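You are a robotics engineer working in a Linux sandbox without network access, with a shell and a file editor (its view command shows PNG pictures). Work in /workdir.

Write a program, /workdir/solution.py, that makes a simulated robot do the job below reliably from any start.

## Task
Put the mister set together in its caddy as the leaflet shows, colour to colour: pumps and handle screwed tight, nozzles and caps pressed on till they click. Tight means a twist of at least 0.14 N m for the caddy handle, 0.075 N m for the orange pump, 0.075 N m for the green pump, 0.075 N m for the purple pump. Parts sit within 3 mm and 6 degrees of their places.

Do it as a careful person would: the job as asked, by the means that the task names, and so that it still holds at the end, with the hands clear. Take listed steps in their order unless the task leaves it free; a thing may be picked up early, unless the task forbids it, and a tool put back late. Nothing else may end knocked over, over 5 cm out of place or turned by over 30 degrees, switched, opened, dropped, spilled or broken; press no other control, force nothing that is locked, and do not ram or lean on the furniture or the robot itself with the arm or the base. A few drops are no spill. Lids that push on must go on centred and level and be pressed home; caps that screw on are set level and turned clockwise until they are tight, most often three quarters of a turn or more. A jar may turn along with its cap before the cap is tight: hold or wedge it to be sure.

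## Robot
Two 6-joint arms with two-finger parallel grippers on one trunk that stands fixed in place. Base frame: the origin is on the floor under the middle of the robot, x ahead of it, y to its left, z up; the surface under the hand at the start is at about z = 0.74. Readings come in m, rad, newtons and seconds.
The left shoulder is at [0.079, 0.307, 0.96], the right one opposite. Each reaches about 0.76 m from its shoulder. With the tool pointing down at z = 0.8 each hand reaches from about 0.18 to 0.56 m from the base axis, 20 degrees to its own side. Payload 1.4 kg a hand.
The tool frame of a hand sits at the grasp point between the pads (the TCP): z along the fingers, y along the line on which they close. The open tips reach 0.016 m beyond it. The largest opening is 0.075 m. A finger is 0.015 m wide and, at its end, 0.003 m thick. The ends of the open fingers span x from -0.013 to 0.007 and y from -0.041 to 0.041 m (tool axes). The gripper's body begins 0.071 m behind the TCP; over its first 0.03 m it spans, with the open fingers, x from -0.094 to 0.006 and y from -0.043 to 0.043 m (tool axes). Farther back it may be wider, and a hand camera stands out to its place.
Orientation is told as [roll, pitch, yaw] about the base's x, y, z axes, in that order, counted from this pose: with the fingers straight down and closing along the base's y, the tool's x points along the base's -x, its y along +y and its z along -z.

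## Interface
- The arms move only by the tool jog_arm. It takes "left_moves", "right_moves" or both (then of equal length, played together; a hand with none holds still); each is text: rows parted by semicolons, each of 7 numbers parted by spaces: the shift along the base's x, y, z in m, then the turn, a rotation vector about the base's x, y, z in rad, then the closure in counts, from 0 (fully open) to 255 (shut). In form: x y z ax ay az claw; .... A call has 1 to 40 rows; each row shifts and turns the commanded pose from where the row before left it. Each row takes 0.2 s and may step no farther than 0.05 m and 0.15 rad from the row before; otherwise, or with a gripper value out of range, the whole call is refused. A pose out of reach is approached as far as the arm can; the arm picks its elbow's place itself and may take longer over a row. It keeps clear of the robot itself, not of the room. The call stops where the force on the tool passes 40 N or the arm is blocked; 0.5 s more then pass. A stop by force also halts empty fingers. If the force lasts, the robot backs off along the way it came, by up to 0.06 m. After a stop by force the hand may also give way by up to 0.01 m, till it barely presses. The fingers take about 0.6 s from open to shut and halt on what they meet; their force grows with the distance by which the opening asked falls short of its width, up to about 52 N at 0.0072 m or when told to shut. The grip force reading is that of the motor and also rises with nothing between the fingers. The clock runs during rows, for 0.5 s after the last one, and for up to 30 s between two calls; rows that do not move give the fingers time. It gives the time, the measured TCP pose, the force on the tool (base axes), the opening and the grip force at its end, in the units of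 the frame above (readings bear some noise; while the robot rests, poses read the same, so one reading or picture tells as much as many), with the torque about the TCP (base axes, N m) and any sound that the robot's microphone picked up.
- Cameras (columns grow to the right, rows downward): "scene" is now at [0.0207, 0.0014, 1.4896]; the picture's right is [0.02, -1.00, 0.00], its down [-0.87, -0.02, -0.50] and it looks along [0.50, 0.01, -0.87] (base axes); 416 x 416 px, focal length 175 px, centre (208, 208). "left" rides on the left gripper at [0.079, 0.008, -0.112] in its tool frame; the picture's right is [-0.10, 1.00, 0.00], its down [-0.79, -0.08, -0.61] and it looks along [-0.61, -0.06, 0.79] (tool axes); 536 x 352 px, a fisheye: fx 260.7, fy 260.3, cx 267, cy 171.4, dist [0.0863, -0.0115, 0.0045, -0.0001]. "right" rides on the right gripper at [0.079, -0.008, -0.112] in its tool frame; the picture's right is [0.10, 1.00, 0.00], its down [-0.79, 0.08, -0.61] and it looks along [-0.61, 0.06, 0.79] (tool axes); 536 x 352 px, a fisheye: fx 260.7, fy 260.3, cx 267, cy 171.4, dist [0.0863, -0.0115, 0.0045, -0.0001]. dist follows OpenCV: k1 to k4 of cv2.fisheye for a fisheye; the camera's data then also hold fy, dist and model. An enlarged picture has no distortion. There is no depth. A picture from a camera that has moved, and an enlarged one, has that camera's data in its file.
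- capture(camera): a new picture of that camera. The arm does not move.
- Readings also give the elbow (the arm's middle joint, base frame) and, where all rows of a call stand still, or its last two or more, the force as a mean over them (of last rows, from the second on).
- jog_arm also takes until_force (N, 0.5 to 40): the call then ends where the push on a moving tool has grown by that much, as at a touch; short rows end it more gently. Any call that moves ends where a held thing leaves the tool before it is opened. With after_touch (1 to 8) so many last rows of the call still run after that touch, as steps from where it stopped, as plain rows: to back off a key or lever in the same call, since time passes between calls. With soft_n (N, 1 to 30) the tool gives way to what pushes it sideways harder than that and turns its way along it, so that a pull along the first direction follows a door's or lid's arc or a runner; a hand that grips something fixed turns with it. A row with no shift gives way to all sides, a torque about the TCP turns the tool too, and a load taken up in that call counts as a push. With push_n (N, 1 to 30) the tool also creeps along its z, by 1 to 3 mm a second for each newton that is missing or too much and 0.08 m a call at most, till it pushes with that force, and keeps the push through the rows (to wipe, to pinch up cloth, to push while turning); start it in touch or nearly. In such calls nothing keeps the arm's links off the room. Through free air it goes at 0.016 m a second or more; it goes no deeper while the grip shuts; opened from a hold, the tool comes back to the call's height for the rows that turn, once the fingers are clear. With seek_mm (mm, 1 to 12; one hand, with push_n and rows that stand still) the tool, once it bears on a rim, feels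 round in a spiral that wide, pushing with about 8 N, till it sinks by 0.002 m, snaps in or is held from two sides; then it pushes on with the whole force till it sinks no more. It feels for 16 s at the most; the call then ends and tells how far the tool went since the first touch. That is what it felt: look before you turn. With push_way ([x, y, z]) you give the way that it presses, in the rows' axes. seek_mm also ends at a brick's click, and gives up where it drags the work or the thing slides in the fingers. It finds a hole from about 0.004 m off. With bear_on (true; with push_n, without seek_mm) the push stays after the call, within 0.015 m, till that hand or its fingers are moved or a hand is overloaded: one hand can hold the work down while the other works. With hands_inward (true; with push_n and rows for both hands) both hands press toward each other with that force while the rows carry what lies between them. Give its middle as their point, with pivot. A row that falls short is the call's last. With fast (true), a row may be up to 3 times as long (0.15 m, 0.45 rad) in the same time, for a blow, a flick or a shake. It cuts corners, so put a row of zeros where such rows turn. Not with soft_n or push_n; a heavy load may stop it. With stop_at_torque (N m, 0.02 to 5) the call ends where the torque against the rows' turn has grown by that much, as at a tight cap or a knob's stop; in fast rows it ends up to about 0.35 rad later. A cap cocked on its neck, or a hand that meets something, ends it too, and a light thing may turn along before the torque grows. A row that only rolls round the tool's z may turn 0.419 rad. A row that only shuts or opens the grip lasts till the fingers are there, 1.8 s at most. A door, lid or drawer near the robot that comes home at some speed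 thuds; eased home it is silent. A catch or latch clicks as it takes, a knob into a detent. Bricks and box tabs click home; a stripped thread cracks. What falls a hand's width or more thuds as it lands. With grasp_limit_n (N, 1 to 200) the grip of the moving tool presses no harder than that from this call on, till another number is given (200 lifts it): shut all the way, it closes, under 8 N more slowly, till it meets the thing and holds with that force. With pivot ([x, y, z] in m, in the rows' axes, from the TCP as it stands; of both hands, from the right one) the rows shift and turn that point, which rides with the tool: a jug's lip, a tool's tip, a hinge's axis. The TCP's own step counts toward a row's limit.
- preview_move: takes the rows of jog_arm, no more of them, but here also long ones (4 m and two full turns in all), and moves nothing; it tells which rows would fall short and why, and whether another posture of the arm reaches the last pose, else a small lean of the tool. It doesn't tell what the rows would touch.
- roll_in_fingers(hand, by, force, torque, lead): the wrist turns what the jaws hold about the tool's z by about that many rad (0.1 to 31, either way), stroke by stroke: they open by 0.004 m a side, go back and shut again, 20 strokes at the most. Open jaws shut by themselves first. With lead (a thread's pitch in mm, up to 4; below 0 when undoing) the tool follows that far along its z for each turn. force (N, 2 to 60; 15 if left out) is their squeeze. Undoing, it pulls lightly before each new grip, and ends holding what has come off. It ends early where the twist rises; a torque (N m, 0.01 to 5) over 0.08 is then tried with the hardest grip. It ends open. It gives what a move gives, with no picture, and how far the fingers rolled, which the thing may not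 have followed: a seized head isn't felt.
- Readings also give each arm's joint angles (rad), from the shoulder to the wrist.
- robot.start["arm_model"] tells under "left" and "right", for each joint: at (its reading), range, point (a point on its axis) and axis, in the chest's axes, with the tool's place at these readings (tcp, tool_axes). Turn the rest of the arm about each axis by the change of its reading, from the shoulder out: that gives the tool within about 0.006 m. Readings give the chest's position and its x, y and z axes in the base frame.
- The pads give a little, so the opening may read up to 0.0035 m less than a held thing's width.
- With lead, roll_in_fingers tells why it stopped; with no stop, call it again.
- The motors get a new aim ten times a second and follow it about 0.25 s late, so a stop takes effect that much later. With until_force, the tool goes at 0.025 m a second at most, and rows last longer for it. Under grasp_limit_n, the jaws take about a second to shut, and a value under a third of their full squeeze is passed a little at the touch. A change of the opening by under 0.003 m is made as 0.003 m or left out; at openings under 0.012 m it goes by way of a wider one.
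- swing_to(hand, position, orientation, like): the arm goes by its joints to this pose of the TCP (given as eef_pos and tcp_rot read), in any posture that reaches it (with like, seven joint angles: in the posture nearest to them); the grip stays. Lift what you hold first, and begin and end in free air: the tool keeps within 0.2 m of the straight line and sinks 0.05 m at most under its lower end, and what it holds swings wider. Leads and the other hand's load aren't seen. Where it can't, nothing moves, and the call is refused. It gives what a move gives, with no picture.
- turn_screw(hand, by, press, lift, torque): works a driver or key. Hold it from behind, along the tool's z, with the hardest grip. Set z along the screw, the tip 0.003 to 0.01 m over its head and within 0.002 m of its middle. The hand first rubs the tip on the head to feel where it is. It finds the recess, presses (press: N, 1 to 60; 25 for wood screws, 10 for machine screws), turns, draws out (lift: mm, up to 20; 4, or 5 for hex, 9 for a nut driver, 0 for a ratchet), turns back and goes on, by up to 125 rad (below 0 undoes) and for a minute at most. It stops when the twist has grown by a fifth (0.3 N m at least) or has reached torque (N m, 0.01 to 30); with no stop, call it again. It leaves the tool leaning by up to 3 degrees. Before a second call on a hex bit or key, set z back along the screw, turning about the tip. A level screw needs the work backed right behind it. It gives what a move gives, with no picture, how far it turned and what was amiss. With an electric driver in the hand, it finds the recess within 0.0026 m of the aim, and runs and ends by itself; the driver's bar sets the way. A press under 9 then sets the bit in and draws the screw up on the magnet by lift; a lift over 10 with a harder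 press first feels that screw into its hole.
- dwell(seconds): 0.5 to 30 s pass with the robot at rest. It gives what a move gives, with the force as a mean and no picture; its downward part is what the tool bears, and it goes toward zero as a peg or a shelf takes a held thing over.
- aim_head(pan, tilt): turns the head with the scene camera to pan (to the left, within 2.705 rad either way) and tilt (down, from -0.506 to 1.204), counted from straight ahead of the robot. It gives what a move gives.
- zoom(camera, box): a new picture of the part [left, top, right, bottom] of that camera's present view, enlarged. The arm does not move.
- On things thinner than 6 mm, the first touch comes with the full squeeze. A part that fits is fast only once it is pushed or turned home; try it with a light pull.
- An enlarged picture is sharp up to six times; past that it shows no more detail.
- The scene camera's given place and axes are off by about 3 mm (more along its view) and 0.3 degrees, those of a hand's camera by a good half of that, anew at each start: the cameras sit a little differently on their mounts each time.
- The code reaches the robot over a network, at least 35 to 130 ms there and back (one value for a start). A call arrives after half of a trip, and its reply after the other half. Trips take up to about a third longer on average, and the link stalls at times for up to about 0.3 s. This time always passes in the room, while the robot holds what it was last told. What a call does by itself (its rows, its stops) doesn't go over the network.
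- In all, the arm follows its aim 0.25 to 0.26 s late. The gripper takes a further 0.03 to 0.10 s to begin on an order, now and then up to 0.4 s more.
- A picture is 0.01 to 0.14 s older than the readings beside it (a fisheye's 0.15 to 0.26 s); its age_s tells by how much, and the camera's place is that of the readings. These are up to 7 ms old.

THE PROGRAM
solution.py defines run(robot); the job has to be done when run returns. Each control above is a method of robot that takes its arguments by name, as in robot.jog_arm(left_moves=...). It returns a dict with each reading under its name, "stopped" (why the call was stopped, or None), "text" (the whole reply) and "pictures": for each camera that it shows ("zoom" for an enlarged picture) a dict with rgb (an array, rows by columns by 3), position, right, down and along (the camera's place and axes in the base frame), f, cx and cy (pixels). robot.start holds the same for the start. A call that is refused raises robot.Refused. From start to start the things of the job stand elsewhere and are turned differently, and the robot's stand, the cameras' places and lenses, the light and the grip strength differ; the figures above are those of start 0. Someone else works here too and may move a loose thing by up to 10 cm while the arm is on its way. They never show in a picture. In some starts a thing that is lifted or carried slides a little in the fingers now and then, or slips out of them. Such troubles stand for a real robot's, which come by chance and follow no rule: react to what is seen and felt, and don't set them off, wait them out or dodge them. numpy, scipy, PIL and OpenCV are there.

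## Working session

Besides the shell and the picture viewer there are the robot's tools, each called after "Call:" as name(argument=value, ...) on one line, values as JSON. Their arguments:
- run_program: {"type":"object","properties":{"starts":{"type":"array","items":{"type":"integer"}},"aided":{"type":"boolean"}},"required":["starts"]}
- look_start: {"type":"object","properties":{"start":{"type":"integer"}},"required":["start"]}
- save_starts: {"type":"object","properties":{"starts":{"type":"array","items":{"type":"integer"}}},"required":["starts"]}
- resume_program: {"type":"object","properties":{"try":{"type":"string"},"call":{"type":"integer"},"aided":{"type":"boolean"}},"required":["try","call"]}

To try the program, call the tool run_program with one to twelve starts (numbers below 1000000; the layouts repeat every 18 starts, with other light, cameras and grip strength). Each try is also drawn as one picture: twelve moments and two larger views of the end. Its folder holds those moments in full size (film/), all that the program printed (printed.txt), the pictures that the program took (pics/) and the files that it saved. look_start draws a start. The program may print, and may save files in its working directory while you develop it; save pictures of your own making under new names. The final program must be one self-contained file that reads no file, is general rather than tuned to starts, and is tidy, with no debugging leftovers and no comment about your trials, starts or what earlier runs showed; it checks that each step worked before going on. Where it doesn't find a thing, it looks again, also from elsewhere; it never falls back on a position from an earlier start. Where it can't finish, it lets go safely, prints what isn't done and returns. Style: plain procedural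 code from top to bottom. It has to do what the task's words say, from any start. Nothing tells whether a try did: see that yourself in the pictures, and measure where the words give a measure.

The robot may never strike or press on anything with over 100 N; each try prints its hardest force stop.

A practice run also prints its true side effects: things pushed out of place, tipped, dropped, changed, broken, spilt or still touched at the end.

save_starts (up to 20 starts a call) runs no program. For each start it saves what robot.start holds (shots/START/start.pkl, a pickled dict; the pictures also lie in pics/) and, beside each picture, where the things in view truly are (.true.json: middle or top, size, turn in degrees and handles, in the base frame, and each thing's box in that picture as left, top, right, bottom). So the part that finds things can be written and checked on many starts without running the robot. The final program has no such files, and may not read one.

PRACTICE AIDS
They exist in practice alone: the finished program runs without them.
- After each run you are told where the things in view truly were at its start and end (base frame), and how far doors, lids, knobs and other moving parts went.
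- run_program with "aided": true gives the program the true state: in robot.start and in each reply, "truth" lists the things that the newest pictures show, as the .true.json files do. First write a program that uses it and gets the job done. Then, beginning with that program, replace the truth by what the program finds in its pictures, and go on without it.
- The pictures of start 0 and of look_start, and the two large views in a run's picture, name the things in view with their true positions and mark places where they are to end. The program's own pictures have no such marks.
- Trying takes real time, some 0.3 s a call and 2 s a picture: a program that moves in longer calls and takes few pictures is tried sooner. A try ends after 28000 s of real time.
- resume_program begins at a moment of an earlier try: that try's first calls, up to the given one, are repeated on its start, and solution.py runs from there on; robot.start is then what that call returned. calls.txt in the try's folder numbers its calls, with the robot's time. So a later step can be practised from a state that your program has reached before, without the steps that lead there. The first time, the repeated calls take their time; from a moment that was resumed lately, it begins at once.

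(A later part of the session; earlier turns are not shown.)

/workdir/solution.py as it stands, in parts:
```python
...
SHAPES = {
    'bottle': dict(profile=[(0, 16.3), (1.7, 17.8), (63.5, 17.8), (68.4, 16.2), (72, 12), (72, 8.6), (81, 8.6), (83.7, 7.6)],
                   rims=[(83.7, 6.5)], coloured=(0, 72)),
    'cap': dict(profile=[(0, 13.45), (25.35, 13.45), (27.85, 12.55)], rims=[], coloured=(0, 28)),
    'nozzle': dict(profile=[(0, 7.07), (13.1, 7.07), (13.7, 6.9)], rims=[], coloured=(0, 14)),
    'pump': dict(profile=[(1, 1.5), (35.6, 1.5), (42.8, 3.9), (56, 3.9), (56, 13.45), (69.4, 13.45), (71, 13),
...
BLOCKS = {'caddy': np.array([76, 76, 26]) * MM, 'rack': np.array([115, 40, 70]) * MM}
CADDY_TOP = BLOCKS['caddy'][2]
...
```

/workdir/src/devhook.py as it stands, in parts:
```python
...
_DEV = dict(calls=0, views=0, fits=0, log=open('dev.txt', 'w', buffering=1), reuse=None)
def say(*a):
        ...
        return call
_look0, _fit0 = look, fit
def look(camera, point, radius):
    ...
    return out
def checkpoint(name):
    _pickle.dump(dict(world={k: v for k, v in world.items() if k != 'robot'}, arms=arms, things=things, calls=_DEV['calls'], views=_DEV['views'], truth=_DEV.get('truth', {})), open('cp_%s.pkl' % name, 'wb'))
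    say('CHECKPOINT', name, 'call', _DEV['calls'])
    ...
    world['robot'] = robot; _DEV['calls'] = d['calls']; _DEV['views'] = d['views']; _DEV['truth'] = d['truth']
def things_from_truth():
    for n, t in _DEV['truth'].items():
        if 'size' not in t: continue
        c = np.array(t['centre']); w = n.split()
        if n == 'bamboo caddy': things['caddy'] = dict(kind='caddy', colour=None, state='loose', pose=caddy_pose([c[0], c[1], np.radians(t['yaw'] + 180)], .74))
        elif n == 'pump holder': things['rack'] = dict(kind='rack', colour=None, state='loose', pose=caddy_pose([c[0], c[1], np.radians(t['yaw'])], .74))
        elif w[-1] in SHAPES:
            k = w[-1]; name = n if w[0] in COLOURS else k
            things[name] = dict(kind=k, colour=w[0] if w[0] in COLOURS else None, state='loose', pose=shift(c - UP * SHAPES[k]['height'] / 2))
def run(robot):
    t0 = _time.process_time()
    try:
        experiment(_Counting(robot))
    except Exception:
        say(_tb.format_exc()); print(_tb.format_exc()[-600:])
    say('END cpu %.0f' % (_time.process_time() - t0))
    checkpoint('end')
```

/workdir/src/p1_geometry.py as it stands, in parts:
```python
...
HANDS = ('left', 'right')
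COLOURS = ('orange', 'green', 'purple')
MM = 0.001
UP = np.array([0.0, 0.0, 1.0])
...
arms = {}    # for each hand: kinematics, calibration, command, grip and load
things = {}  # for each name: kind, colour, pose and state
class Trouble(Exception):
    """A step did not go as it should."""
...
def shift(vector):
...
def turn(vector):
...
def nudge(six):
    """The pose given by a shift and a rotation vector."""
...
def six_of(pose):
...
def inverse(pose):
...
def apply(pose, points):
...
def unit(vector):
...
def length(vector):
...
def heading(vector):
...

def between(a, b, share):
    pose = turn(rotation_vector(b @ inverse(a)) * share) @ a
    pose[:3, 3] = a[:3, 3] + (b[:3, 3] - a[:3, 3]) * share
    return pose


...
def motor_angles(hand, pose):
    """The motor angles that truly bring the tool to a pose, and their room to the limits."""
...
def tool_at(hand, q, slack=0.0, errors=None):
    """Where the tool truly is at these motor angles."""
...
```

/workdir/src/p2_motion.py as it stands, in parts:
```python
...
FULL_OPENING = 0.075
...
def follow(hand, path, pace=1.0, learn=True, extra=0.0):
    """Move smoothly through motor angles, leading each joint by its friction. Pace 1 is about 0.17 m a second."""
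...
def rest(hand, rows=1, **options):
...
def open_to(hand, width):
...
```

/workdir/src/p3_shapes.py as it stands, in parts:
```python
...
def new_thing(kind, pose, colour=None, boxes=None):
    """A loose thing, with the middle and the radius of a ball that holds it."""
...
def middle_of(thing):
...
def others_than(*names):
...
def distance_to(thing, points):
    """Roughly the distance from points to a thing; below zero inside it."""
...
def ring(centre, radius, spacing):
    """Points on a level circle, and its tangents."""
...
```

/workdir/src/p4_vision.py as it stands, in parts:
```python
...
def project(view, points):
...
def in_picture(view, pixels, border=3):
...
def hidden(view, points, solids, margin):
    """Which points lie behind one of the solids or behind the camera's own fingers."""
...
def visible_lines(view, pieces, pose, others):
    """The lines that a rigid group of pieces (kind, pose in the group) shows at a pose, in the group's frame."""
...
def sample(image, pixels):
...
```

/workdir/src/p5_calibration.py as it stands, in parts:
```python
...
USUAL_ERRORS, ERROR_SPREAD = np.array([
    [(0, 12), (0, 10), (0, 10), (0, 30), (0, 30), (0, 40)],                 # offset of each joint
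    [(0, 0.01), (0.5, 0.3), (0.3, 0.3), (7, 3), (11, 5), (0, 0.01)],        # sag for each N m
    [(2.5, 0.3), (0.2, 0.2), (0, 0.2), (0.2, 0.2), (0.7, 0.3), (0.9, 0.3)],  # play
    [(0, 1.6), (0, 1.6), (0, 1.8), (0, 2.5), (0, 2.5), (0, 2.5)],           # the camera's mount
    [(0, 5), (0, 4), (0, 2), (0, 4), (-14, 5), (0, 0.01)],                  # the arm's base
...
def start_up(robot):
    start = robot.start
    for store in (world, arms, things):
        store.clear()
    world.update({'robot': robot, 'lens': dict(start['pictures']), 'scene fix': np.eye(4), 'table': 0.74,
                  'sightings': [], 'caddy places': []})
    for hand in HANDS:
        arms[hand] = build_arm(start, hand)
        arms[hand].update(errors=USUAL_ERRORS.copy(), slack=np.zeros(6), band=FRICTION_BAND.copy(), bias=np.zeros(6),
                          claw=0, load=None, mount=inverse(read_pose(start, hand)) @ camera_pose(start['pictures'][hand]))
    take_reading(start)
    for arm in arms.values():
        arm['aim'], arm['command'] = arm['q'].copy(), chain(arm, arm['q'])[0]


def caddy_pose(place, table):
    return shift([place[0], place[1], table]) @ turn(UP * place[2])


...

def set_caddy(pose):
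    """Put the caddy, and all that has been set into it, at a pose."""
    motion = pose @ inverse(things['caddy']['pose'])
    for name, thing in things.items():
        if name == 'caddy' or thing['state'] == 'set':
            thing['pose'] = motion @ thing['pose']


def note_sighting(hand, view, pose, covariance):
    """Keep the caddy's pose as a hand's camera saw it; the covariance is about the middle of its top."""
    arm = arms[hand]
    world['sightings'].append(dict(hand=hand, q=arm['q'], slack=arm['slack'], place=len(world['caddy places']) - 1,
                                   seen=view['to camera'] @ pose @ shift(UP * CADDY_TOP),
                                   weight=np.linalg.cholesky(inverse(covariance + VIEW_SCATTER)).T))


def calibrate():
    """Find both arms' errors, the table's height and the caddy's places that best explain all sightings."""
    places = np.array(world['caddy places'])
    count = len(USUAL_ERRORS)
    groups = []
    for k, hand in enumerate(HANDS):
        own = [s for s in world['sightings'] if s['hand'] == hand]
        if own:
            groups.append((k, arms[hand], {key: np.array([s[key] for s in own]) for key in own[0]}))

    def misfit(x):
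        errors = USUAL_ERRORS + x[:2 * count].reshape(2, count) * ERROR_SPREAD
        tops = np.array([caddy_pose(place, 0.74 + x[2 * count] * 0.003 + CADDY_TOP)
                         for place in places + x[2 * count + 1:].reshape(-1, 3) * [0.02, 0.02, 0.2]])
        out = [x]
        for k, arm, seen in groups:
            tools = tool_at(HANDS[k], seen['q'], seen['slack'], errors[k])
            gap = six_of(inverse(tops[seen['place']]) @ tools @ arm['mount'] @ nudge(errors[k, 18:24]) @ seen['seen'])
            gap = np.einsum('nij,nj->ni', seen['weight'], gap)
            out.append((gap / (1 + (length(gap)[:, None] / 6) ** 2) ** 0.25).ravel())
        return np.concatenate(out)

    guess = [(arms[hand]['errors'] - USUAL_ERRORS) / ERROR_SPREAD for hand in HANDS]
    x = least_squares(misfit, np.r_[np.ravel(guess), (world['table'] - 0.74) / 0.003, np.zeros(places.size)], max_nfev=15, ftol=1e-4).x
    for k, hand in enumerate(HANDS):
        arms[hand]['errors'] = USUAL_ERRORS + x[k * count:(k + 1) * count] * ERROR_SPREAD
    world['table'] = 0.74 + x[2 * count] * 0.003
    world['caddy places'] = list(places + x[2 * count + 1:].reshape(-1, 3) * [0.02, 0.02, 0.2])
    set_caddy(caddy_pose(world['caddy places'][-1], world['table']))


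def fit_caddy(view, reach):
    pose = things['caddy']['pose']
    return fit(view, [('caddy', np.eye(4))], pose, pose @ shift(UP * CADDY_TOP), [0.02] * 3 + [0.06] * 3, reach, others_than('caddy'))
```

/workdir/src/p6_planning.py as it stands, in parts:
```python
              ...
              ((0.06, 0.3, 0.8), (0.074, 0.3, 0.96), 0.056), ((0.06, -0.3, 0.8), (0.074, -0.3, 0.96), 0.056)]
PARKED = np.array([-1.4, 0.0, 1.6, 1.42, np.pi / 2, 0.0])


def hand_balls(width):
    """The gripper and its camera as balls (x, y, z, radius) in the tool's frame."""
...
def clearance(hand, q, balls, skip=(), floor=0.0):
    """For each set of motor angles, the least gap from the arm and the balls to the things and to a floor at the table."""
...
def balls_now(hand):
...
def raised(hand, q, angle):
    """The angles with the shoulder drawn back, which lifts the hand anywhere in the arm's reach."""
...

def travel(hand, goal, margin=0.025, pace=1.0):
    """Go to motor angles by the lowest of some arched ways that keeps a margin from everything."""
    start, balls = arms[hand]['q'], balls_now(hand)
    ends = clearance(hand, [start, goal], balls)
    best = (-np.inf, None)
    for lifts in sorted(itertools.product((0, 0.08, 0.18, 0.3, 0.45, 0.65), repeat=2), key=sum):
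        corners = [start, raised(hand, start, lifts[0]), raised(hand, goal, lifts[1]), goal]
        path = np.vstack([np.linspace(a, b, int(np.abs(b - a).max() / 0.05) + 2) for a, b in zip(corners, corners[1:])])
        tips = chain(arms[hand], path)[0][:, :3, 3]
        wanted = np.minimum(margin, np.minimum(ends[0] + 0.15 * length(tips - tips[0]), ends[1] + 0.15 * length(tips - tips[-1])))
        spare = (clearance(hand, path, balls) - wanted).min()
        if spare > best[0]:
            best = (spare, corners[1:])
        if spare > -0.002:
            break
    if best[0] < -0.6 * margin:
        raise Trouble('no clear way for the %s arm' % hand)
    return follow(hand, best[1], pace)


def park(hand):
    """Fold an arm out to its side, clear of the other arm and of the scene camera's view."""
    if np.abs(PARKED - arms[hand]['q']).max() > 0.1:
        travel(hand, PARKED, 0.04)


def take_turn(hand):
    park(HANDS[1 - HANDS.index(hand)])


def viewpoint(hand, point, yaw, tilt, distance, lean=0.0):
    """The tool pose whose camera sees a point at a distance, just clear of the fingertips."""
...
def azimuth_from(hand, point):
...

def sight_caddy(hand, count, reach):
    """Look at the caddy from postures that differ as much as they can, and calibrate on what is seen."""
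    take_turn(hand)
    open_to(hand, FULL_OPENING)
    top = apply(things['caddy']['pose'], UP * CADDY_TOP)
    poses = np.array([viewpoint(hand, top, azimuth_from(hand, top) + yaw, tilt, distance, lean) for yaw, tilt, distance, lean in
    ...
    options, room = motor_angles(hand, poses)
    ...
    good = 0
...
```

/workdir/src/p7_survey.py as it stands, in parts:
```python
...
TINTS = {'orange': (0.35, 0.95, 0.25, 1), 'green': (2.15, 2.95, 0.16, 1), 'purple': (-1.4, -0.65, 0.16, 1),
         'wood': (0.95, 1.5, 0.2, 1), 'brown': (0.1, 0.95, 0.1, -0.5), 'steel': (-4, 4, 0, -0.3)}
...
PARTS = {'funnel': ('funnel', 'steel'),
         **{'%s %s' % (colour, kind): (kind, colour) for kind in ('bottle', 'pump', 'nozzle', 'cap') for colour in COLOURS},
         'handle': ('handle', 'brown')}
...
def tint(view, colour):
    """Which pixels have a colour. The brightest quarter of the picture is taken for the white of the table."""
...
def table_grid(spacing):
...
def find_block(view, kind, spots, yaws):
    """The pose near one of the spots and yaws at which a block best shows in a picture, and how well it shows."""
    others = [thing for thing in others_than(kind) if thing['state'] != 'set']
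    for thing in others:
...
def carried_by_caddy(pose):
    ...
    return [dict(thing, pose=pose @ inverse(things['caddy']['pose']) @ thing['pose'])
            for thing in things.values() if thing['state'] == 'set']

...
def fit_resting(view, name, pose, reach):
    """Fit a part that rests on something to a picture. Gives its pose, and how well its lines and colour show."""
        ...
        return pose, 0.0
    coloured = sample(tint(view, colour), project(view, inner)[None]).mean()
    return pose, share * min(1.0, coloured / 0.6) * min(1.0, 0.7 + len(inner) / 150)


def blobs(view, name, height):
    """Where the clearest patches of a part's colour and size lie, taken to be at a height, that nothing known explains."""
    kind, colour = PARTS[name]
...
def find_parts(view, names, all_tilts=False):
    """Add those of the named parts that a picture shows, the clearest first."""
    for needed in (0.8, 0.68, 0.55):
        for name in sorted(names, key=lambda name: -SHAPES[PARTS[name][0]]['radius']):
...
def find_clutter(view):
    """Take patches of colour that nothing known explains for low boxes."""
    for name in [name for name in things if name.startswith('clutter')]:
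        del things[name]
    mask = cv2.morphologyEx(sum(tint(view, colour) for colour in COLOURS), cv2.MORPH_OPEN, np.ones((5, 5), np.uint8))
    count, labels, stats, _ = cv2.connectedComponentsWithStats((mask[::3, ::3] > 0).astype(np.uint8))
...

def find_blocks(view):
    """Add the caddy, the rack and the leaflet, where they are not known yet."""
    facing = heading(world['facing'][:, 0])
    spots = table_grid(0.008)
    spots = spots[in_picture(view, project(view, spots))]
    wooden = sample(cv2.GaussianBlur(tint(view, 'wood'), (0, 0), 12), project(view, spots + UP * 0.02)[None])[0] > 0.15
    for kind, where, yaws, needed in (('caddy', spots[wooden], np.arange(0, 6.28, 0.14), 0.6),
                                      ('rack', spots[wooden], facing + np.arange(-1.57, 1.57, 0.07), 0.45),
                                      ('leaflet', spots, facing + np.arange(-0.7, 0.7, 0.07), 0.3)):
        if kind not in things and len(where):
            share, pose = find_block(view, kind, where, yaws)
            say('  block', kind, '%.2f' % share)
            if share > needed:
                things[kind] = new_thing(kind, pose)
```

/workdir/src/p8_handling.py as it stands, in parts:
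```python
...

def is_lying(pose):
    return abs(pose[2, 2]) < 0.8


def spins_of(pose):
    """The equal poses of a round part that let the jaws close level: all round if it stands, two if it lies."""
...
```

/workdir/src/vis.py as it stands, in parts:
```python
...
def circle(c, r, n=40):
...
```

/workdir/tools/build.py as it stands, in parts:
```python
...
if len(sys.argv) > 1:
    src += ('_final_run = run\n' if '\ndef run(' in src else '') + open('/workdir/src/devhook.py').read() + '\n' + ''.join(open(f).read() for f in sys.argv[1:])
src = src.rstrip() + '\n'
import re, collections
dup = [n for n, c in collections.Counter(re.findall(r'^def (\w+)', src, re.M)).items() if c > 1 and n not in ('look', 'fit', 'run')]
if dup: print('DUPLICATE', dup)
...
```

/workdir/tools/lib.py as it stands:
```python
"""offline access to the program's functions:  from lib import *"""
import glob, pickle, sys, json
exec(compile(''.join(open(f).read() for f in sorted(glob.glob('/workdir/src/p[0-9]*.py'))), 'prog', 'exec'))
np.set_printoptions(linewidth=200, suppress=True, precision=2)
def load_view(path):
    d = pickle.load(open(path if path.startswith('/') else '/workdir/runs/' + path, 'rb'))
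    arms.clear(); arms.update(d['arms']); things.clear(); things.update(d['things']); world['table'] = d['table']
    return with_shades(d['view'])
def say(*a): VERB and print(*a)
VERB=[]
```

```bash
cd /workdir && python3 - <<'E'
# ---- calibration: one caddy place only
p='src/p5_calibration.py'; s=open(p).read()
s=s.replace("""    world.update({'robot': robot, 'lens': dict(start['pictures']), 'scene fix': np.eye(4), 'table': 0.74,
                  'sightings': [], 'caddy places': []})
""","""    world.update({'robot': robot, 'lens': dict(start['pictures']), 'scene fix': np.eye(4), 'table': 0.74, 'sightings': [],
                  'facing': turn(UP * heading(start['pictures']['scene']['along']))})
""")
a=s.index('def caddy_pose'); b=s.index('def set_caddy')
s=s[:a]+'''def standing_at(place, height):
    return shift([place[0], place[1], height]) @ turn(UP * place[2])


'''+s[b:]
s=s.replace("if name == 'caddy' or thing['state'] == 'set':","if name == 'caddy' or thing['state'] in ('started', 'set'):")
s=s.replace("slack=arm['slack'], place=len(world['caddy places']) - 1,\n                                   seen=view['to camera'] @ pose @ shift(UP * CADDY_TOP),","slack=arm['slack'], seen=view['to camera'] @ pose @ shift(UP * CADDY_TOP),")
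a=s.index('def calibrate'); b=s.index('def fit_caddy')
s=s[:a]+'''def calibrate():
    """Find both arms' errors, the table's height and the caddy's place that best explain all sightings."""
    caddy, count = things['caddy']['pose'], len(USUAL_ERRORS)
    groups = []
    for k, hand in enumerate(HANDS):
        own = [s for s in world['sightings'] if s['hand'] == hand]
        if own:
            groups.append((k, arms[hand], {key: np.array([s[key] for s in own]) for key in own[0]}))

    def unpack(x):
        place = np.r_[caddy[:2, 3], heading(caddy[:, 0])] + x[-3:] * [0.02, 0.02, 0.2]
        return USUAL_ERRORS + x[:-4].reshape(2, count) * ERROR_SPREAD, standing_at(place, 0.74 + x[-4] * 3 * MM)

    def misfit(x):
        errors, pose = unpack(x)
        out = [x]
        for k, arm, seen in groups:
            tools = tool_at(HANDS[k], seen['q'], seen['slack'], errors[k])
            gap = six_of(inverse(pose @ shift(UP * CADDY_TOP)) @ tools @ arm['mount'] @ nudge(errors[k, 18:24]) @ seen['seen'])
            gap = np.einsum('nij,nj->ni', seen['weight'], gap)
            out.append((gap / (1 + (length(gap)[:, None] / 6) ** 2) ** 0.25).ravel())
        return np.concatenate(out)

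    guess = np.ravel([(arms[hand]['errors'] - USUAL_ERRORS) / ERROR_SPREAD for hand in HANDS])
    errors, pose = unpack(least_squares(misfit, np.r_[guess, (caddy[2, 3] - 0.74) / (3 * MM), 0, 0, 0], max_nfev=15, ftol=1e-4).x)
    for hand, own in zip(HANDS, errors):
        arms[hand]['errors'] = own
    world['table'] = pose[2, 3]
    set_caddy(pose)


'''+s[b:]
open(p,'w').write(s)

# ---- planning
p='src/p6_planning.py'; s=open(p).read()
s=s.replace("PARKED = np.array([-1.4, 0.0, 1.6, 1.42, np.pi / 2, 0.0])\n","")
a=s.index('def travel'); b=s.index('def take_turn')
s=s[:a]+'''def travel(hand, goal, margin=0.025, pace=1.0):
    """Go to motor angles by the lowest of some arched ways that stays high and keeps a margin from everything."""
    start, balls = arms[hand]['q'], balls_now(hand)
    ends = clearance(hand, [start, goal], balls)
    cruise = world['table'] + (0.095 if 'handle' in things else 0.16)
    best = (-np.inf, -np.inf, None)
    for lifts in sorted(itertools.product((0, 0.08, 0.18, 0.3, 0.45, 0.65), repeat=2), key=sum):
        corners = [start, raised(hand, start, lifts[0]), raised(hand, goal, lifts[1]), goal]
        path = np.vstack([np.linspace(a, b, int(np.abs(b - a).max() / 0.05) + 2) for a, b in zip(corners, corners[1:])])
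        tools = tool_at(hand, path)
        gone, to_go = (length(tools[:, :3, 3] - tools[end, :3, 3]) for end in (0, -1))
        lowest = (tools[:, 2, :3] @ balls[:, :3].T).min(1) + tools[:, 2, 3]
        height = (lowest - np.minimum(cruise, np.minimum(lowest[0] + 0.4 * gone, lowest[-1] + 0.4 * to_go))).min()
        spare = (clearance(hand, path, balls) - np.minimum(margin, np.minimum(ends[0] + 0.15 * gone, ends[1] + 0.15 * to_go))).min()
        best = max(best, (min(spare, -0.002), min(height, -0.008), corners[1:]), key=lambda way: way[:2])
        if best[:2] == (-0.002, -0.008):
            break
    if best[0] < -0.6 * margin:
        raise Trouble('no clear way for the %s arm' % hand)
    return follow(hand, best[2], pace)


def park(hand):
    """Fold an arm out to its side, clear of the other arm and of the scene camera's view."""
    aside = heading(world['facing'][:, 0]) * (1 if hand == 'left' else -1)
    parked = np.array([-1.4 - max(aside, 0), 0.0, 1.6, 1.42, np.pi / 2, 0.0])
    if np.abs(parked - arms[hand]['q']).max() > 0.1:
        travel(hand, parked, 0.04)


'''+s[b:]
a=s.index('def sight_caddy')
s=s[:a]+'''def viewpoints(hand, point, distances, margin):
    """Motor angles from which a hand's camera sees a point, and where the camera then is."""
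    poses = np.array([viewpoint(hand, point, azimuth_from(hand, point) + yaw, tilt, distance, lean) for yaw, tilt, distance, lean in
                      itertools.product(np.linspace(-1.5, 1.5, 7), (-0.25, 0, 0.25, 0.5), distances, (-0.4, 0, 0.4))])
    options, room = motor_angles(hand, poses)
    usable = (room > 0.1) & (clearance(hand, options, hand_balls(FULL_OPENING)) > margin)
    return options[usable], (poses[usable] @ arms[hand]['mount'])[:, :3, 3]


def look_from(hand, q, point, radius):
    take_turn(hand)
    open_to(hand, FULL_OPENING)
    travel(hand, q, 0.04)
    rest(hand)
    return look(hand, point, radius)


def sight_caddy(hand, count):
    """Look at the caddy from postures that differ as much as they can, and calibrate on what is seen."""
    top = apply(things['caddy']['pose'], UP * CADDY_TOP)
    options, eyes = viewpoints(hand, top, (0.24, 0.3), 0.045)
    taken, reach, good = [np.zeros(6)], 0.035, 0
    while good < count and len(taken) <= min(len(options), good + 4):
        novelty = length((options[:, None] - np.array(taken)) * [1, 1, 1, 1, 1.5, 0.5]).min(1)
        taken.append(options[np.argmax(novelty * unit(eyes - top)[:, 2] ** (100 * reach))])
        view = look_from(hand, taken[-1], top, 0.11 + reach)
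        pose, share, covariance = fit_caddy(view, reach)
        if share > 0.7:
            note_sighting(hand, view, pose, covariance)
            calibrate()
            good, reach = good + 1, max(reach * 0.6, 0.008)
    if good < min(count - 2, len(options)):
        raise Trouble('the %s camera does not find the caddy' % hand)


'''
open(p,'w').write(s)

# ---- survey
p='src/p7_survey.py'; s=open(p).read()
s=s.replace('caddy_pose(','standing_at(')
s=s.replace("""    coloured = sample(tint(view, colour), project(view, inner)[None]).mean()
    return pose, share * min(1.0, coloured / 0.6) * min(1.0, 0.7 + len(inner) / 150)
""","""    coloured = sample(tint(view, colour), project(view, inner)[None]).mean()
    across = unit(np.cross(pose[:3, 2], view['eye'] - frame[:3, 3])) * (SHAPES[kind]['radius'] + 4 * MM)
    beside = apply(pose, np.outer(np.linspace(low, high, 7), UP)) + np.array([across, -across])[:, None]
    spills = sample(tint(view, colour), project(view, beside)).mean() * (kind != 'funnel')
    return pose, share * min(1.0, coloured / 0.6) * min(1.0, 0.7 + len(inner) / 150) * (1 - 0.5 * spills)
""")
s=s.replace("for needed in (0.8, 0.68, 0.55):","for needed in (0.82, 0.7, 0.6) if view['camera'] != 'scene' else (0.82, 0.72):")
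s=s.replace("others = [thing for thing in others_than(kind) if thing['state'] != 'set']","others = [thing for thing in others_than(kind) if thing['state'] == 'loose']")
s=s.replace("for thing in things.values() if thing['state'] == 'set']","for thing in things.values() if thing['state'] != 'loose']")
a=s.index('def find_blocks')
s=s[:a]+'''def find_blocks(view):
    """Find the caddy, the rack and the leaflet, unless they still are where they were."""
    facing = heading(world['facing'][:, 0])
    spots = table_grid(0.008)
    spots = spots[in_picture(view, project(view, spots))]
    wooden = sample(cv2.GaussianBlur(tint(view, 'wood'), (0, 0), 12), project(view, spots + UP * 0.02)[None])[0] > 0.15
    for kind, where, yaws, needed in (('caddy', spots[wooden], np.arange(0, 6.28, 0.14), 0.65),
                                      ('rack', spots[wooden], facing + np.arange(-1.57, 1.57, 0.07), 0.5),
                                      ('leaflet', spots, facing + np.arange(-0.7, 0.7, 0.07), 0.45)):
        share = 0.0
        if kind in things:
            pose = things[kind]['pose']
            pose, share, _ = fit(view, [(kind, np.eye(4))], pose, shift(pose[:3, 3]), [0.01, 0.01, 0, 0, 0, 0.1], 0.01, others_than(kind))
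        if share < needed + 0.1 and len(where):
            share, pose = find_block(view, kind, where, yaws)
        say('  block', kind, '%.2f' % share)
        if share > needed and kind == 'caddy' and kind in things:
            set_caddy(pose)
        elif share > needed:
            things[kind] = new_thing(kind, pose)
    if 'caddy' not in things:
        raise Trouble('the caddy is not to be seen')


def drop_the_gone(view):
    """Forget loose parts that a picture should show but does not, and follow those that have shifted."""
    for name in [name for name in PARTS if name in things and things[name]['state'] == 'loose']:
        thing = things[name]
        axis = apply(thing['pose'], np.outer(np.linspace(*SHAPES[thing['kind']]['coloured'], 5), UP))
        if in_picture(view, project(view, axis)).all() and not hidden(view, axis, others_than(name), 3 * MM).any():
            pose, score = fit_resting(view, name, thing['pose'], 8 * MM)
            if score < 0.55 and not thing.get('out of sight'):
                del things[name]
            elif score > 0.8 and length(pose[:3, 3] - thing['pose'][:3, 3]) > 8 * MM:
                thing['pose'] = pose


# ---------------------------------------------------------------- surveying the table

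def missing():
    return [name for name in PARTS if name not in things]


def field():
    """The outline of the stretch on which the things of the job stand, and which therefore is table."""
    feet = [middle_of(thing)[None, :2] for name, thing in things.items() if name in PARTS and thing['state'] != 'held']
    feet += [apply(things[kind]['pose'], CORNERS * BLOCKS[kind][0, 1])[:, :2] for kind in ('caddy', 'rack') if kind in things]
    world['feet'] = cv2.convexHull(np.vstack([world.get('feet', feet[0]), *feet]).astype(np.float32))[:, 0]
    return world['feet']


def outside_field(points):
    outline_points = field()
    return np.array([-cv2.pointPolygonTest(outline_points, (float(x), float(y)), True) for x, y, _ in points])


def look_onto(points, weights, radius):
    """A picture from the hand's camera that can best see some points."""
    middle = np.average(points, 0, weights)
    best = (0.0, None, None)
    for hand in HANDS:
        for q, eye in zip(*viewpoints(hand, middle, (0.22, 0.3, 0.38), 0.03)):
            clear = ~hidden({'camera': 'scene', 'eye': eye}, points, [t for t in things.values() if t['boxes'] is not None
                                                                      or distance_to(t, middle) > 0.005], 2 * MM)
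            score = (weights @ clear) * (1 + unit(eye - middle)[2]) / np.sqrt(length(eye - middle)) / (1 + 0.05 * q[5] ** 2)
            if score > best[0]:
                best = (score, hand, q)
    return look_from(best[1], best[2], middle, radius) if best[0] else None


def hunt(overall, names, count):
    """Look for parts with the hands' cameras where the scene camera does not show bare table."""
    points = table_grid(0.012) + UP * 8 * MM
    pixels = project(overall, points)[None]
    covered = sample(cv2.dilate(sum(tint(overall, colour) for colour in TINTS), np.ones((9, 9), np.uint8)), pixels)[0] > 0.5
    points = points[covered | ~in_picture(overall, pixels[0])]
    points = points[np.min([distance_to(thing, points) for thing in things.values()], axis=0) > 5 * MM]
    weights = np.exp(-np.maximum(outside_field(points), 0) / 0.05) * ~hidden(overall, points, [things.get('leaflet', things['caddy'])], 0)
    for colour in {PARTS[name][1] for name in names} & set(COLOURS):
        unexplained = ~hidden(overall, points, [thing for thing in things.values() if thing['colour'] == colour or thing['kind'] == 'caddy'], 4 * MM)
        patch = cv2.dilate(cv2.erode(tint(overall, colour), np.ones((3, 3), np.uint8)), np.ones((15, 15), np.uint8))
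        weights = weights * (1 + 10 * unexplained * (weights > 0.3) * sample(patch, project(overall, points)[None])[0])
    for _ in range(count):
        if all(name in things for name in names) or weights.sum() < 0.5:
            return
        near = length(points[:, None] - points[weights > 0.2 * weights.max()]) < 0.07
        near = near[:, np.argmax(weights @ near)]
        view = look_onto(points[near], weights[near], 0.13)
        if view:
            sought = missing()
            find_parts(view, sought, all_tilts='started on' in world)
            for name in set(sought) & set(things):
                things[name].update({'out of sight': True, 'seen closely': True})
            weights = weights * np.where(in_picture(view, project(view, points), 20) & ~hidden(view, points, things.values(), MM), 0.02, 1)
        weights[near] *= 0.4


def look_closely(name):
    """Tell from close by which way a lying part points."""
    thing = things[name]
    low, high = SHAPES[thing['kind']]['coloured']
    middle = apply(thing['pose'], UP * (low + high) / 2)
    points = np.vstack([middle, ring(middle, 0.02, 1)[0]])
    view = look_onto(points, np.r_[6.0, np.ones(len(points) - 1)], 0.09)
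    del things[name]
    if view:
        find_parts(view, [name] + missing(), all_tilts='started on' in world)
    if name not in things:
        raise Trouble('the %s is not where it seemed to be' % name)
    things[name].update({'out of sight': thing.get('out of sight'), 'seen closely': True})


def survey(names, count):
    """Bring the map of the table up to date, and look from elsewhere for those of the named parts that do not show."""
    for hand in HANDS:
        park(hand)
    view = overview()
    for name in [name for name in things if name.startswith('clutter')]:
        del things[name]
    find_blocks(view)
    drop_the_gone(view)
    find_parts(view, missing(), all_tilts='started on' in world)
    if count and set(names) - set(things):
        hunt(view, [name for name in names if name not in things], count)
    find_clutter(view)


def get_ready():
    """Map the table, calibrate both arms on the caddy, and bring the scene camera into line with them."""
    world.update({'sightings': [], 'scene fix': np.eye(4), 'table': 0.74})
    world.pop('feet', None)
    things.clear()
    survey(PARTS, 0)
    seen = things['caddy']['pose']
    for hand in HANDS:
        sight_caddy(hand, 8)
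    park(HANDS[-1])
    seen, share, _ = fit(look('scene', seen[:3, 3], 0.15), [('caddy', np.eye(4))], seen, seen, [0.02, 0.02, 0, 0, 0, 0.1], 0.02,
                         others_than('caddy'))
    if share < 0.6:
        raise Trouble('the caddy has moved')
    world['scene fix'] = things['caddy']['pose'] @ inverse(seen)
    for thing in others_than('caddy'):
        thing['pose'] = world['scene fix'] @ thing['pose']
    survey(PARTS, 5)


'''
s=s.replace("""    for name in [name for name in things if name.startswith('clutter')]:
        del things[name]
    mask = cv2.morph""","    mask = cv2.morph")
open(p,'w').write(s)
p='src/p1_geometry.py'; s=open(p).read()
s=s.replace('''def between(''','''def is_lying(pose):
    return abs(pose[2, 2]) < 0.8


def between(''')
open(p,'w').write(s)
p='src/p8_handling.py'; s=open(p).read()
s=s.replace('''def is_lying(pose):
    return abs(pose[2, 2]) < 0.8


''','')
open(p,'w').write(s)
E
sed -i 's/caddy_pose(/standing_at(/g' src/devhook.py exp/common.py tmp/s2.py
cat > exp/e19.py <<'E'
def errors_vs_truth():
    T = _DEV['truth']; out = []
    off = things['caddy']['pose'][:3, 3] - [*T['bamboo caddy']['centre'][:2], .74]
    for n in PARTS:
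        t = T.get({'funnel': 'refill funnel', 'handle': 'caddy handle'}.get(n, n))
        if n not in things: out.append(n + ' MISSING')
        elif t:
            e = length(middle_of(things[n]) - off - t['centre']) * 1000
            if e > 8: out.append('%s e%.0f' % (n, e))
    return out
def experiment(robot):
    start_up(robot)
    _DEV['truth'] = {t['name']: t for t in robot.start['truth']}
    get_ready()
    for n in PARTS:
        if n in things and is_lying(things[n]['pose']) and not things[n].get('seen closely'):
            try: look_closely(n)
            except Trouble as e: say(e)
    say('RESULT', errors_vs_truth(), [n for n in things if 'clutter' in n]); print(errors_vs_truth())
    checkpoint('ready')
    robot.aim_head(pan=2.6, tilt=-.4)
E
python3 - <<'E'
p='/workdir/src/devhook.py'; s=open(p).read()
a=s.index('_look0, _fit0'); b=s.index('def checkpoint')
s=s[:a]+'''_look0, _fit0, _overview0, _find_part0, _find_block0 = look, fit, overview, find_part, find_block
def _keep(view):
    _DEV['views'] += 1; view['n'] = _DEV['views']
    _os.makedirs('v', exist_ok=True)
    _pickle.dump(dict(view={k: v for k, v in view.items() if k not in ('shades', 'smooth', 'blurred', 'tints', 'draw')}, arms=arms, things=things, table=world['table'],
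                      world={k: v for k, v in world.items() if k not in ('robot', 'lens', 'reading', 'sightings', 'ways')}), open('v/%03d.pkl' % view['n'], 'wb'))
    cv2.imwrite('v/%03d.jpg' % view['n'], view['rgb'][..., ::-1])
    return view
def look(camera, point, radius): return _keep(_look0(camera, point, radius))
def overview(): return _keep(_overview0())
def _draw(view, pieces, pose, share, others):
    im = view.setdefault('draw', np.clip(view['rgb'][..., ::-1] * 1.15, 0, 255).astype(np.uint8))
    P, T = visible_lines(view, pieces, pose, others)
    if len(P):
        for u in project(view, apply(pose, P)): cv2.circle(im, (int(round(u[0])), int(round(u[1]))), 1, (0, 255, 255) if share > .6 else (0, 0, 255), -1)
    cv2.imwrite('v/%03d.jpg' % view['n'], im)
    return len(P)
def fit(view, pieces, pose, frame, spread, reach, others=()):
    out = _fit0(view, pieces, pose, frame, spread, reach, others)
    if not _DEV.get('quiet'):
        n = _draw(view, pieces, out[0], out[1], others)
        d = six_of(inverse(frame) @ out[0] @ inverse(pose) @ frame)
        say('  fit v%d' % view['n'], view['camera'][0], '+'.join(p[0] for p in pieces), '%.2f n%d' % (out[1], n), (d[:3] * 1000).round(1), np.degrees(d[3:]).round(1))
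    return out
def find_part(view, name, poses):
    _DEV['quiet'] = True; out = _find_part0(view, name, poses); _DEV['quiet'] = False
    if out[0] > .55: _draw(view, [(PARTS[name][0], np.eye(4))], out[1], out[0], others_than(name))
    if out[0] > .3: say('   try v%d' % view['n'], name, '%.2f' % out[0])
    return out
def find_block(view, kind, spots, yaws):
    _DEV['quiet'] = True; out = _find_block0(view, kind, spots, yaws); _DEV['quiet'] = False
    return out
'''+s[b:]
a=s.index('def things_from_truth'); b=s.index('def run(robot)')
s=s[:a]+s[b:]
open(p,'w').write(s)
E
sed -i "s/world\['table'\] = d\['table'\]/world['table'] = d['table']; world.update(d.get('world', {}))/" tools/lib.py
sed -i "s/n not in ('look', 'fit', 'run')/n not in ('look', 'fit', 'run', 'overview', 'find_part', 'find_block', 'put_in')/" tools/build.py
python3 tools/build.py exp/e19.py
```

```text
(no output)
```

Call:
run_program(starts=[19,20,30], aided=true)

```text
start 19: the program ran to its end; ended at 202 s after 115 calls; force stops 0; side effects: none; picture: runs/034_start19/film.png
truly, at the start (base frame, m): bamboo caddy middle [0.504, -0.034, 0.76], turned 28.0 degrees; orange bottle middle [0.417, 0.13, 0.782], turned -135.0 degrees; green bottle middle [0.659, 0.29, 0.782], turned -103.0 degrees; purple bottle middle [0.528, 0.127, 0.782], turned 159.0 degrees; refill funnel middle [0.605, -0.296, 0.813], turned 180.0 degrees; caddy handle middle [0.543, 0.338, 0.812], turned 155.0 degrees; orange pump middle [0.383, -0.207, 0.753], turned -95.0 degrees; orange cap middle [0.537, 0.282, 0.754], turned -68.0 degrees; green pump middle [0.725, -0.35, 0.752], turned 128.0 degrees; green nozzle middle [0.433, -0.201, 0.747], turned -93.0 degrees; green cap middle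 [0.437, 0.307, 0.754], turned -2.0 degrees; purple pump middle [0.388, -0.365, 0.755], turned 81.0 degrees; purple nozzle middle [0.389, -0.391, 0.747], turned 147.0 degrees; purple cap middle [0.416, 0.239, 0.754], turned 2.0 degrees; soap box middle [0.515, 0.485, 0.748], turned -84.0 degrees; pump holder middle [0.605, -0.27, 0.775], turned -90.0 degrees
truly, at the end (base frame, m): bamboo caddy middle [0.504, -0.034, 0.76], turned 28.0 degrees; orange bottle middle [0.417, 0.13, 0.782], turned -135.0 degrees; green bottle middle [0.659, 0.29, 0.782], turned -103.0 degrees; purple bottle middle [0.528, 0.127, 0.782], turned 159.0 degrees; refill funnel middle [0.605, -0.296, 0.813], turned 180.0 degrees; caddy handle middle [0.543, 0.338, 0.812], turned 155.0 degrees; orange pump middle [0.383, -0.207, 0.753], turned -95.0 degrees; orange cap middle [0.537, 0.282, 0.754], turned -68.0 degrees; green pump middle [0.725, -0.35, 0.752], turned 128.0 degrees; green nozzle middle [0.433, -0.201, 0.747], turned -93.0 degrees; green cap middle [0.437, 0.307, 0.754], turned -2.0 degrees; purple pump middle [0.388, -0.365, 0.755], turned 81.0 degrees; purple nozzle middle [0.389, -0.391, 0.747], turned 147.0 degrees; purple cap middle [0.416, 0.239, 0.754], turned 2.0 degrees; pump holder middle [0.605, -0.27, 0.775], turned -90.0 degrees; pink mailer right front ear middle [0.419, 0.685, 0.741], turned to -0.0 degrees (shut 90.0, open 0.0)
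truly, parts that move: pink mailer right front ear turns from 90 (shut) to 0 (open) degrees: -0 at the start, -0 to -0 on the way, -0 at the end
[]

start 20: the program ran to its end; ended at 235 s after 120 calls; force stops 0; side effects: none; picture: runs/034_start20/film.png
truly, at the start (base frame, m): bamboo caddy middle [0.412, 0.24, 0.76], turned -41.0 degrees; orange bottle middle [0.327, 0.467, 0.782], turned -143.0 degrees; green bottle middle [0.332, 0.36, 0.782], turned 36.0 degrees; purple bottle middle [0.532, 0.301, 0.782], turned -102.0 degrees; refill funnel middle [0.691, 0.051, 0.813], turned -147.0 degrees; caddy handle middle [0.091, 0.492, 0.812], turned -148.0 degrees; orange pump middle [0.467, 0.093, 0.753], turned -159.0 degrees; orange nozzle middle [0.503, -0.054, 0.747], turned -170.0 degrees; orange cap middle [0.247, 0.357, 0.754], turned -112.0 degrees; green pump middle [0.433, 0.022, 0.753], turned -105.0 degrees; green nozzle middle [0.302, 0.299, 0.747], turned 65.0 degrees; green cap middle [0.377, 0.44, 0.754], turned -42.0 degrees; purple pump middle [0.627, -0.007, 0.753], turned 34.0 degrees; purple cap middle [0.43, 0.395, 0.754], turned 92.0 degrees; hand cream box middle [0.099, 0.629, 0.748], turned -39.0 degrees; soap box middle [0.021, 0.566, 0.748], turned -39.0 degrees
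truly, at the end (base frame, m): bamboo caddy middle [0.412, 0.24, 0.76], turned -41.0 degrees; orange bottle middle [0.327, 0.467, 0.782], turned -143.0 degrees; green bottle middle [0.332, 0.36, 0.782], turned 36.0 degrees; refill funnel middle [0.691, 0.051, 0.813], turned -147.0 degrees; caddy handle middle [0.091, 0.492, 0.812], turned -148.0 degrees; orange pump middle [0.467, 0.093, 0.753], turned -159.0 degrees; orange nozzle middle [0.503, -0.054, 0.747], turned -170.0 degrees; orange cap middle [0.247, 0.357, 0.754], turned -112.0 degrees; green pump middle [0.433, 0.022, 0.753], turned -105.0 degrees; green nozzle middle [0.302, 0.299, 0.747], turned 65.0 degrees; green cap middle [0.377, 0.44, 0.754], turned -42.0 degrees; purple pump middle [0.627, -0.007, 0.753], turned 34.0 degrees; purple cap middle [0.43, 0.395, 0.754], turned 92.0 degrees; pump holder middle [0.677, 0.073, 0.775], turned -57.0 degrees; soap box middle [0.021, 0.566, 0.748], turned -39.0 degrees; pink mailer right inner wall middle [-0.071, 0.644, 0.741], turned to 0.0 degrees (shut 90.0, open 0.0)
truly, parts that move: pink mailer right inner wall turns from 90 (shut) to 0 (open) degrees: 0 at the start, 0 to 0 on the way, 0 at the end
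['handle MISSING']

start 30: the program ran to its end; ended at 253 s after 117 calls; force stops 0; side effects: none; picture: runs/034_start30/film.png
truly, at the start (base frame, m): bamboo caddy middle [0.465, 0.11, 0.76], turned -88.0 degrees; orange bottle middle [0.406, 0.298, 0.782], turned 81.0 degrees; green bottle middle [0.473, 0.259, 0.782], turned 139.0 degrees; purple bottle middle [0.508, 0.351, 0.782], turned -157.0 degrees; refill funnel middle [0.563, -0.258, 0.813], turned -177.0 degrees; caddy handle middle [0.575, 0.304, 0.812], turned -144.0 degrees; orange pump middle [0.447, -0.166, 0.755], turned 12.0 degrees; orange nozzle middle [0.391, -0.112, 0.747], turned -34.0 degrees; orange cap middle [0.342, 0.267, 0.754], turned 69.0 degrees; green pump middle [0.448, -0.343, 0.753], turned -1.0 degrees; green nozzle middle [0.439, -0.144, 0.747], turned -125.0 degrees; green cap middle [0.494, -0.037, 0.754], turned -56.0 degrees; purple pump middle [0.603, -0.182, 0.761], turned -109.0 degrees; purple nozzle middle [0.658, -0.039, 0.747], turned -18.0 degrees; purple cap middle [0.624, 0.126, 0.754], turned 110.0 degrees; pump holder middle [0.562, -0.232, 0.775], turned -87.0 degrees
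truly, at the end (base frame, m): bamboo caddy middle [0.465, 0.11, 0.76], turned -88.0 degrees; orange bottle middle [0.406, 0.298, 0.782], turned 81.0 degrees; green bottle middle [0.473, 0.259, 0.782], turned 139.0 degrees; purple bottle middle [0.508, 0.351, 0.782], turned -157.0 degrees; refill funnel middle [0.563, -0.258, 0.813], turned -177.0 degrees; orange pump middle [0.447, -0.166, 0.755], turned 12.0 degrees; orange nozzle middle [0.391, -0.112, 0.747], turned -34.0 degrees; orange cap middle [0.342, 0.267, 0.754], turned 69.0 degrees; green pump middle [0.448, -0.343, 0.753], turned -1.0 degrees; green nozzle middle [0.439, -0.144, 0.747], turned -125.0 degrees; green cap middle [0.494, -0.037, 0.754], turned -56.0 degrees; purple pump middle [0.603, -0.182, 0.761], turned -109.0 degrees; purple nozzle middle [0.658, -0.039, 0.747], turned -18.0 degrees; pump holder middle [0.562, -0.232, 0.775], turned -87.0 degrees; long blue tile middle [0.521, -0.742, 0.744], turned -94.0 degrees; pink mailer right front ear middle [0.369, 0.735, 0.741], turned to -0.0 degrees (shut 90.0, open 0.0)
truly, parts that move: pink mailer right front ear turns from 90 (shut) to 0 (open) degrees: -0 at the start, -0 to -0 on the way, -0 at the end
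['purple pump MISSING']
```

```bash
cd /workdir && for s in 20 30; do grep -v "fit v.* [lr] caddy" runs/034_start$s/dev.txt | grep -v "found\|try v1 " | cut -c1-120 | tail -n 32; done; ls runs/034_start20/v/*.jpg | wc -l;  python3 tools/mont.py tmp/m.png 6 300 $(ls runs/034_start20/v/*.jpg | tail -n 9) $(ls runs/034_start30/v/*.jpg | tail -n 9)
```

```text
[10 9s]   block leaflet 0.89
[77 156s]   fit v18 s caddy 0.98 n191 [-0.1 -0.   0. ] [0. 0. 0.]
[85 156s]   fit v19 s caddy 0.97 n151 [-0.  -0.1  0. ] [ 0.  0. -0.]
[85 156s]   block caddy 0.97
[85 156s]   fit v19 s rack 0.48 n103 [-2.2  3.3  0. ] [0.  0.  0.3]
[85 156s]   block rack 0.84
[85 156s]   fit v19 s leaflet 0.90 n117 [ 0.2 -0.1  0. ] [-0. -0.  0.]
[85 156s]   block leaflet 0.90
[85 156s]   fit v19 s funnel 0.97 n37 [ 0. -0.  0.] [0. 0. 0.]
[85 156s]   fit v19 s bottle 0.93 n60 [-0.  -0.1 -0.1] [ 0.  0. -0.]
[85 156s]   fit v19 s bottle 0.92 n61 [-0.  -0.1 -0.1] [-0.   0.1  0. ]
[85 156s]   fit v19 s bottle 0.95 n59 [-0.  -0.  -0.1] [-0.  0. -0.]
[85 156s]   fit v19 s pump 0.96 n58 [ 0.  -0.1 -0.1] [ 0.   4.4 -0.7]
[85 156s]   fit v19 s pump 0.86 n59 [-0.   0.1  0. ] [0.  0.1 0. ]
[85 156s]   fit v19 s pump 0.96 n54 [-0.1 -0.1  0.1] [-0.   0.  -0.2]
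[85 156s]   fit v19 s nozzle 1.00 n16 [-0.1  0.  -0. ] [-0.  0.  0.]
[85 156s]   fit v19 s nozzle 1.00 n16 [ 0.1  0.  -0. ] [ 0.  0. -0.]
[85 156s]   fit v19 s nozzle 1.00 n16 [-0.   0.1 -0. ] [-0.  0.  0.]
[85 156s]   fit v19 s cap 1.00 n25 [-0.   0.1 -0.1] [-0.  0.  0.]
[85 156s]   fit v19 s cap 1.00 n23 [-0.1 -0.1 -0.1] [0. 0. 0.]
[85 156s]   fit v19 s cap 1.00 n23 [-0.1  0.1 -0.1] [ 0.  0. -0.]
[85 156s]    try v19 handle 0.50
[85 156s]    try v19 handle 0.50
[110 206s]    try v25 orange pump 0.85
[114 211s]    try v26 green pump 0.79
[114 211s]    try v26 green pump 0.79
[114 211s]    try v26 green pump 0.79
[119 231s]    try v27 purple pump 0.92
[119 231s] RESULT ['handle MISSING'] ['clutter 43']
[119 231s] CHECKPOINT ready call 119
[120 231s] END cpu 37
[120 231s] CHECKPOINT end call 120
[10 8s]   block rack 0.91
[10 8s]   block leaflet 0.95
[77 157s]   fit v18 s caddy 1.00 n185 [-0.  -0.1  0. ] [ 0.  0. -0.]
[85 157s]   fit v19 s caddy 1.00 n148 [-0.1 -0.   0. ] [0. 0. 0.]
[85 157s]   block caddy 1.00
[85 157s]   fit v19 s rack 0.99 n106 [ 0. -0.  0.] [0. 0. 0.]
[85 157s]   block rack 0.99
[85 157s]   fit v19 s leaflet 0.95 n95 [-0. -0. -0.] [-0.  0.  0.]
[85 157s]   block leaflet 0.95
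[85 157s]   fit v19 s funnel 0.95 n37 [ 0. -0. -0.] [0. 0. 0.]
[85 157s]   fit v19 s bottle 0.93 n60 [-0.1 -0.2 -0.3] [ 0.  0. -0.]
[85 157s]   fit v19 s bottle 0.98 n63 [-0.  -0.2 -0.2] [ 0.  0. -0.]
[85 157s]   fit v19 s bottle 0.93 n57 [-0.  -0.2 -0.2] [ 0.  0. -0.]
[85 157s]   fit v19 s pump 0.88 n59 [ 0.4  0.3 -0.5] [-0.   9.3  3.8]
[85 157s]   fit v19 s pump 0.93 n56 [0.6 0.  0. ] [ 0.  -4.2 -1.8]
[85 157s]   fit v19 s nozzle 1.00 n16 [-0. -0. -0.] [-0.  0. -0.]
[85 157s]   fit v19 s nozzle 1.00 n16 [-0. -0. -0.] [0. 0. 0.]
[85 157s]   fit v19 s cap 1.00 n24 [-0.1  0.  -0.2] [0. 0. 0.]
[85 157s]   fit v19 s cap 1.00 n23 [-0.1 -0.  -0.1] [-0.  0. -0.]
[85 157s]   fit v19 s cap 1.00 n21 [-0.   0.  -0.1] [ 0.  0. -0.]
[85 157s]   fit v19 s handle 0.98 n66 [ 0.  -0.1 -0.1] [0. 0. 0.]
[85 157s]    try v19 green nozzle 0.42
[85 157s]    try v19 green nozzle 0.42
[89 172s]    try v20 green nozzle 0.94
[112 234s]    try v25 orange pump 0.89
[116 242s]    try v26 green pump 0.82
[116 242s]    try v26 green pump 0.82
[116 242s]    try v26 green pump 0.82
[116 242s] RESULT ['purple pump MISSING'] ['clutter 30', 'clutter 31', 'clutter 38', 'clutter 46']
[116 242s] CHECKPOINT ready call 116
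[117 242s] END cpu 44
[117 242s] CHECKPOINT end call 117
27
```

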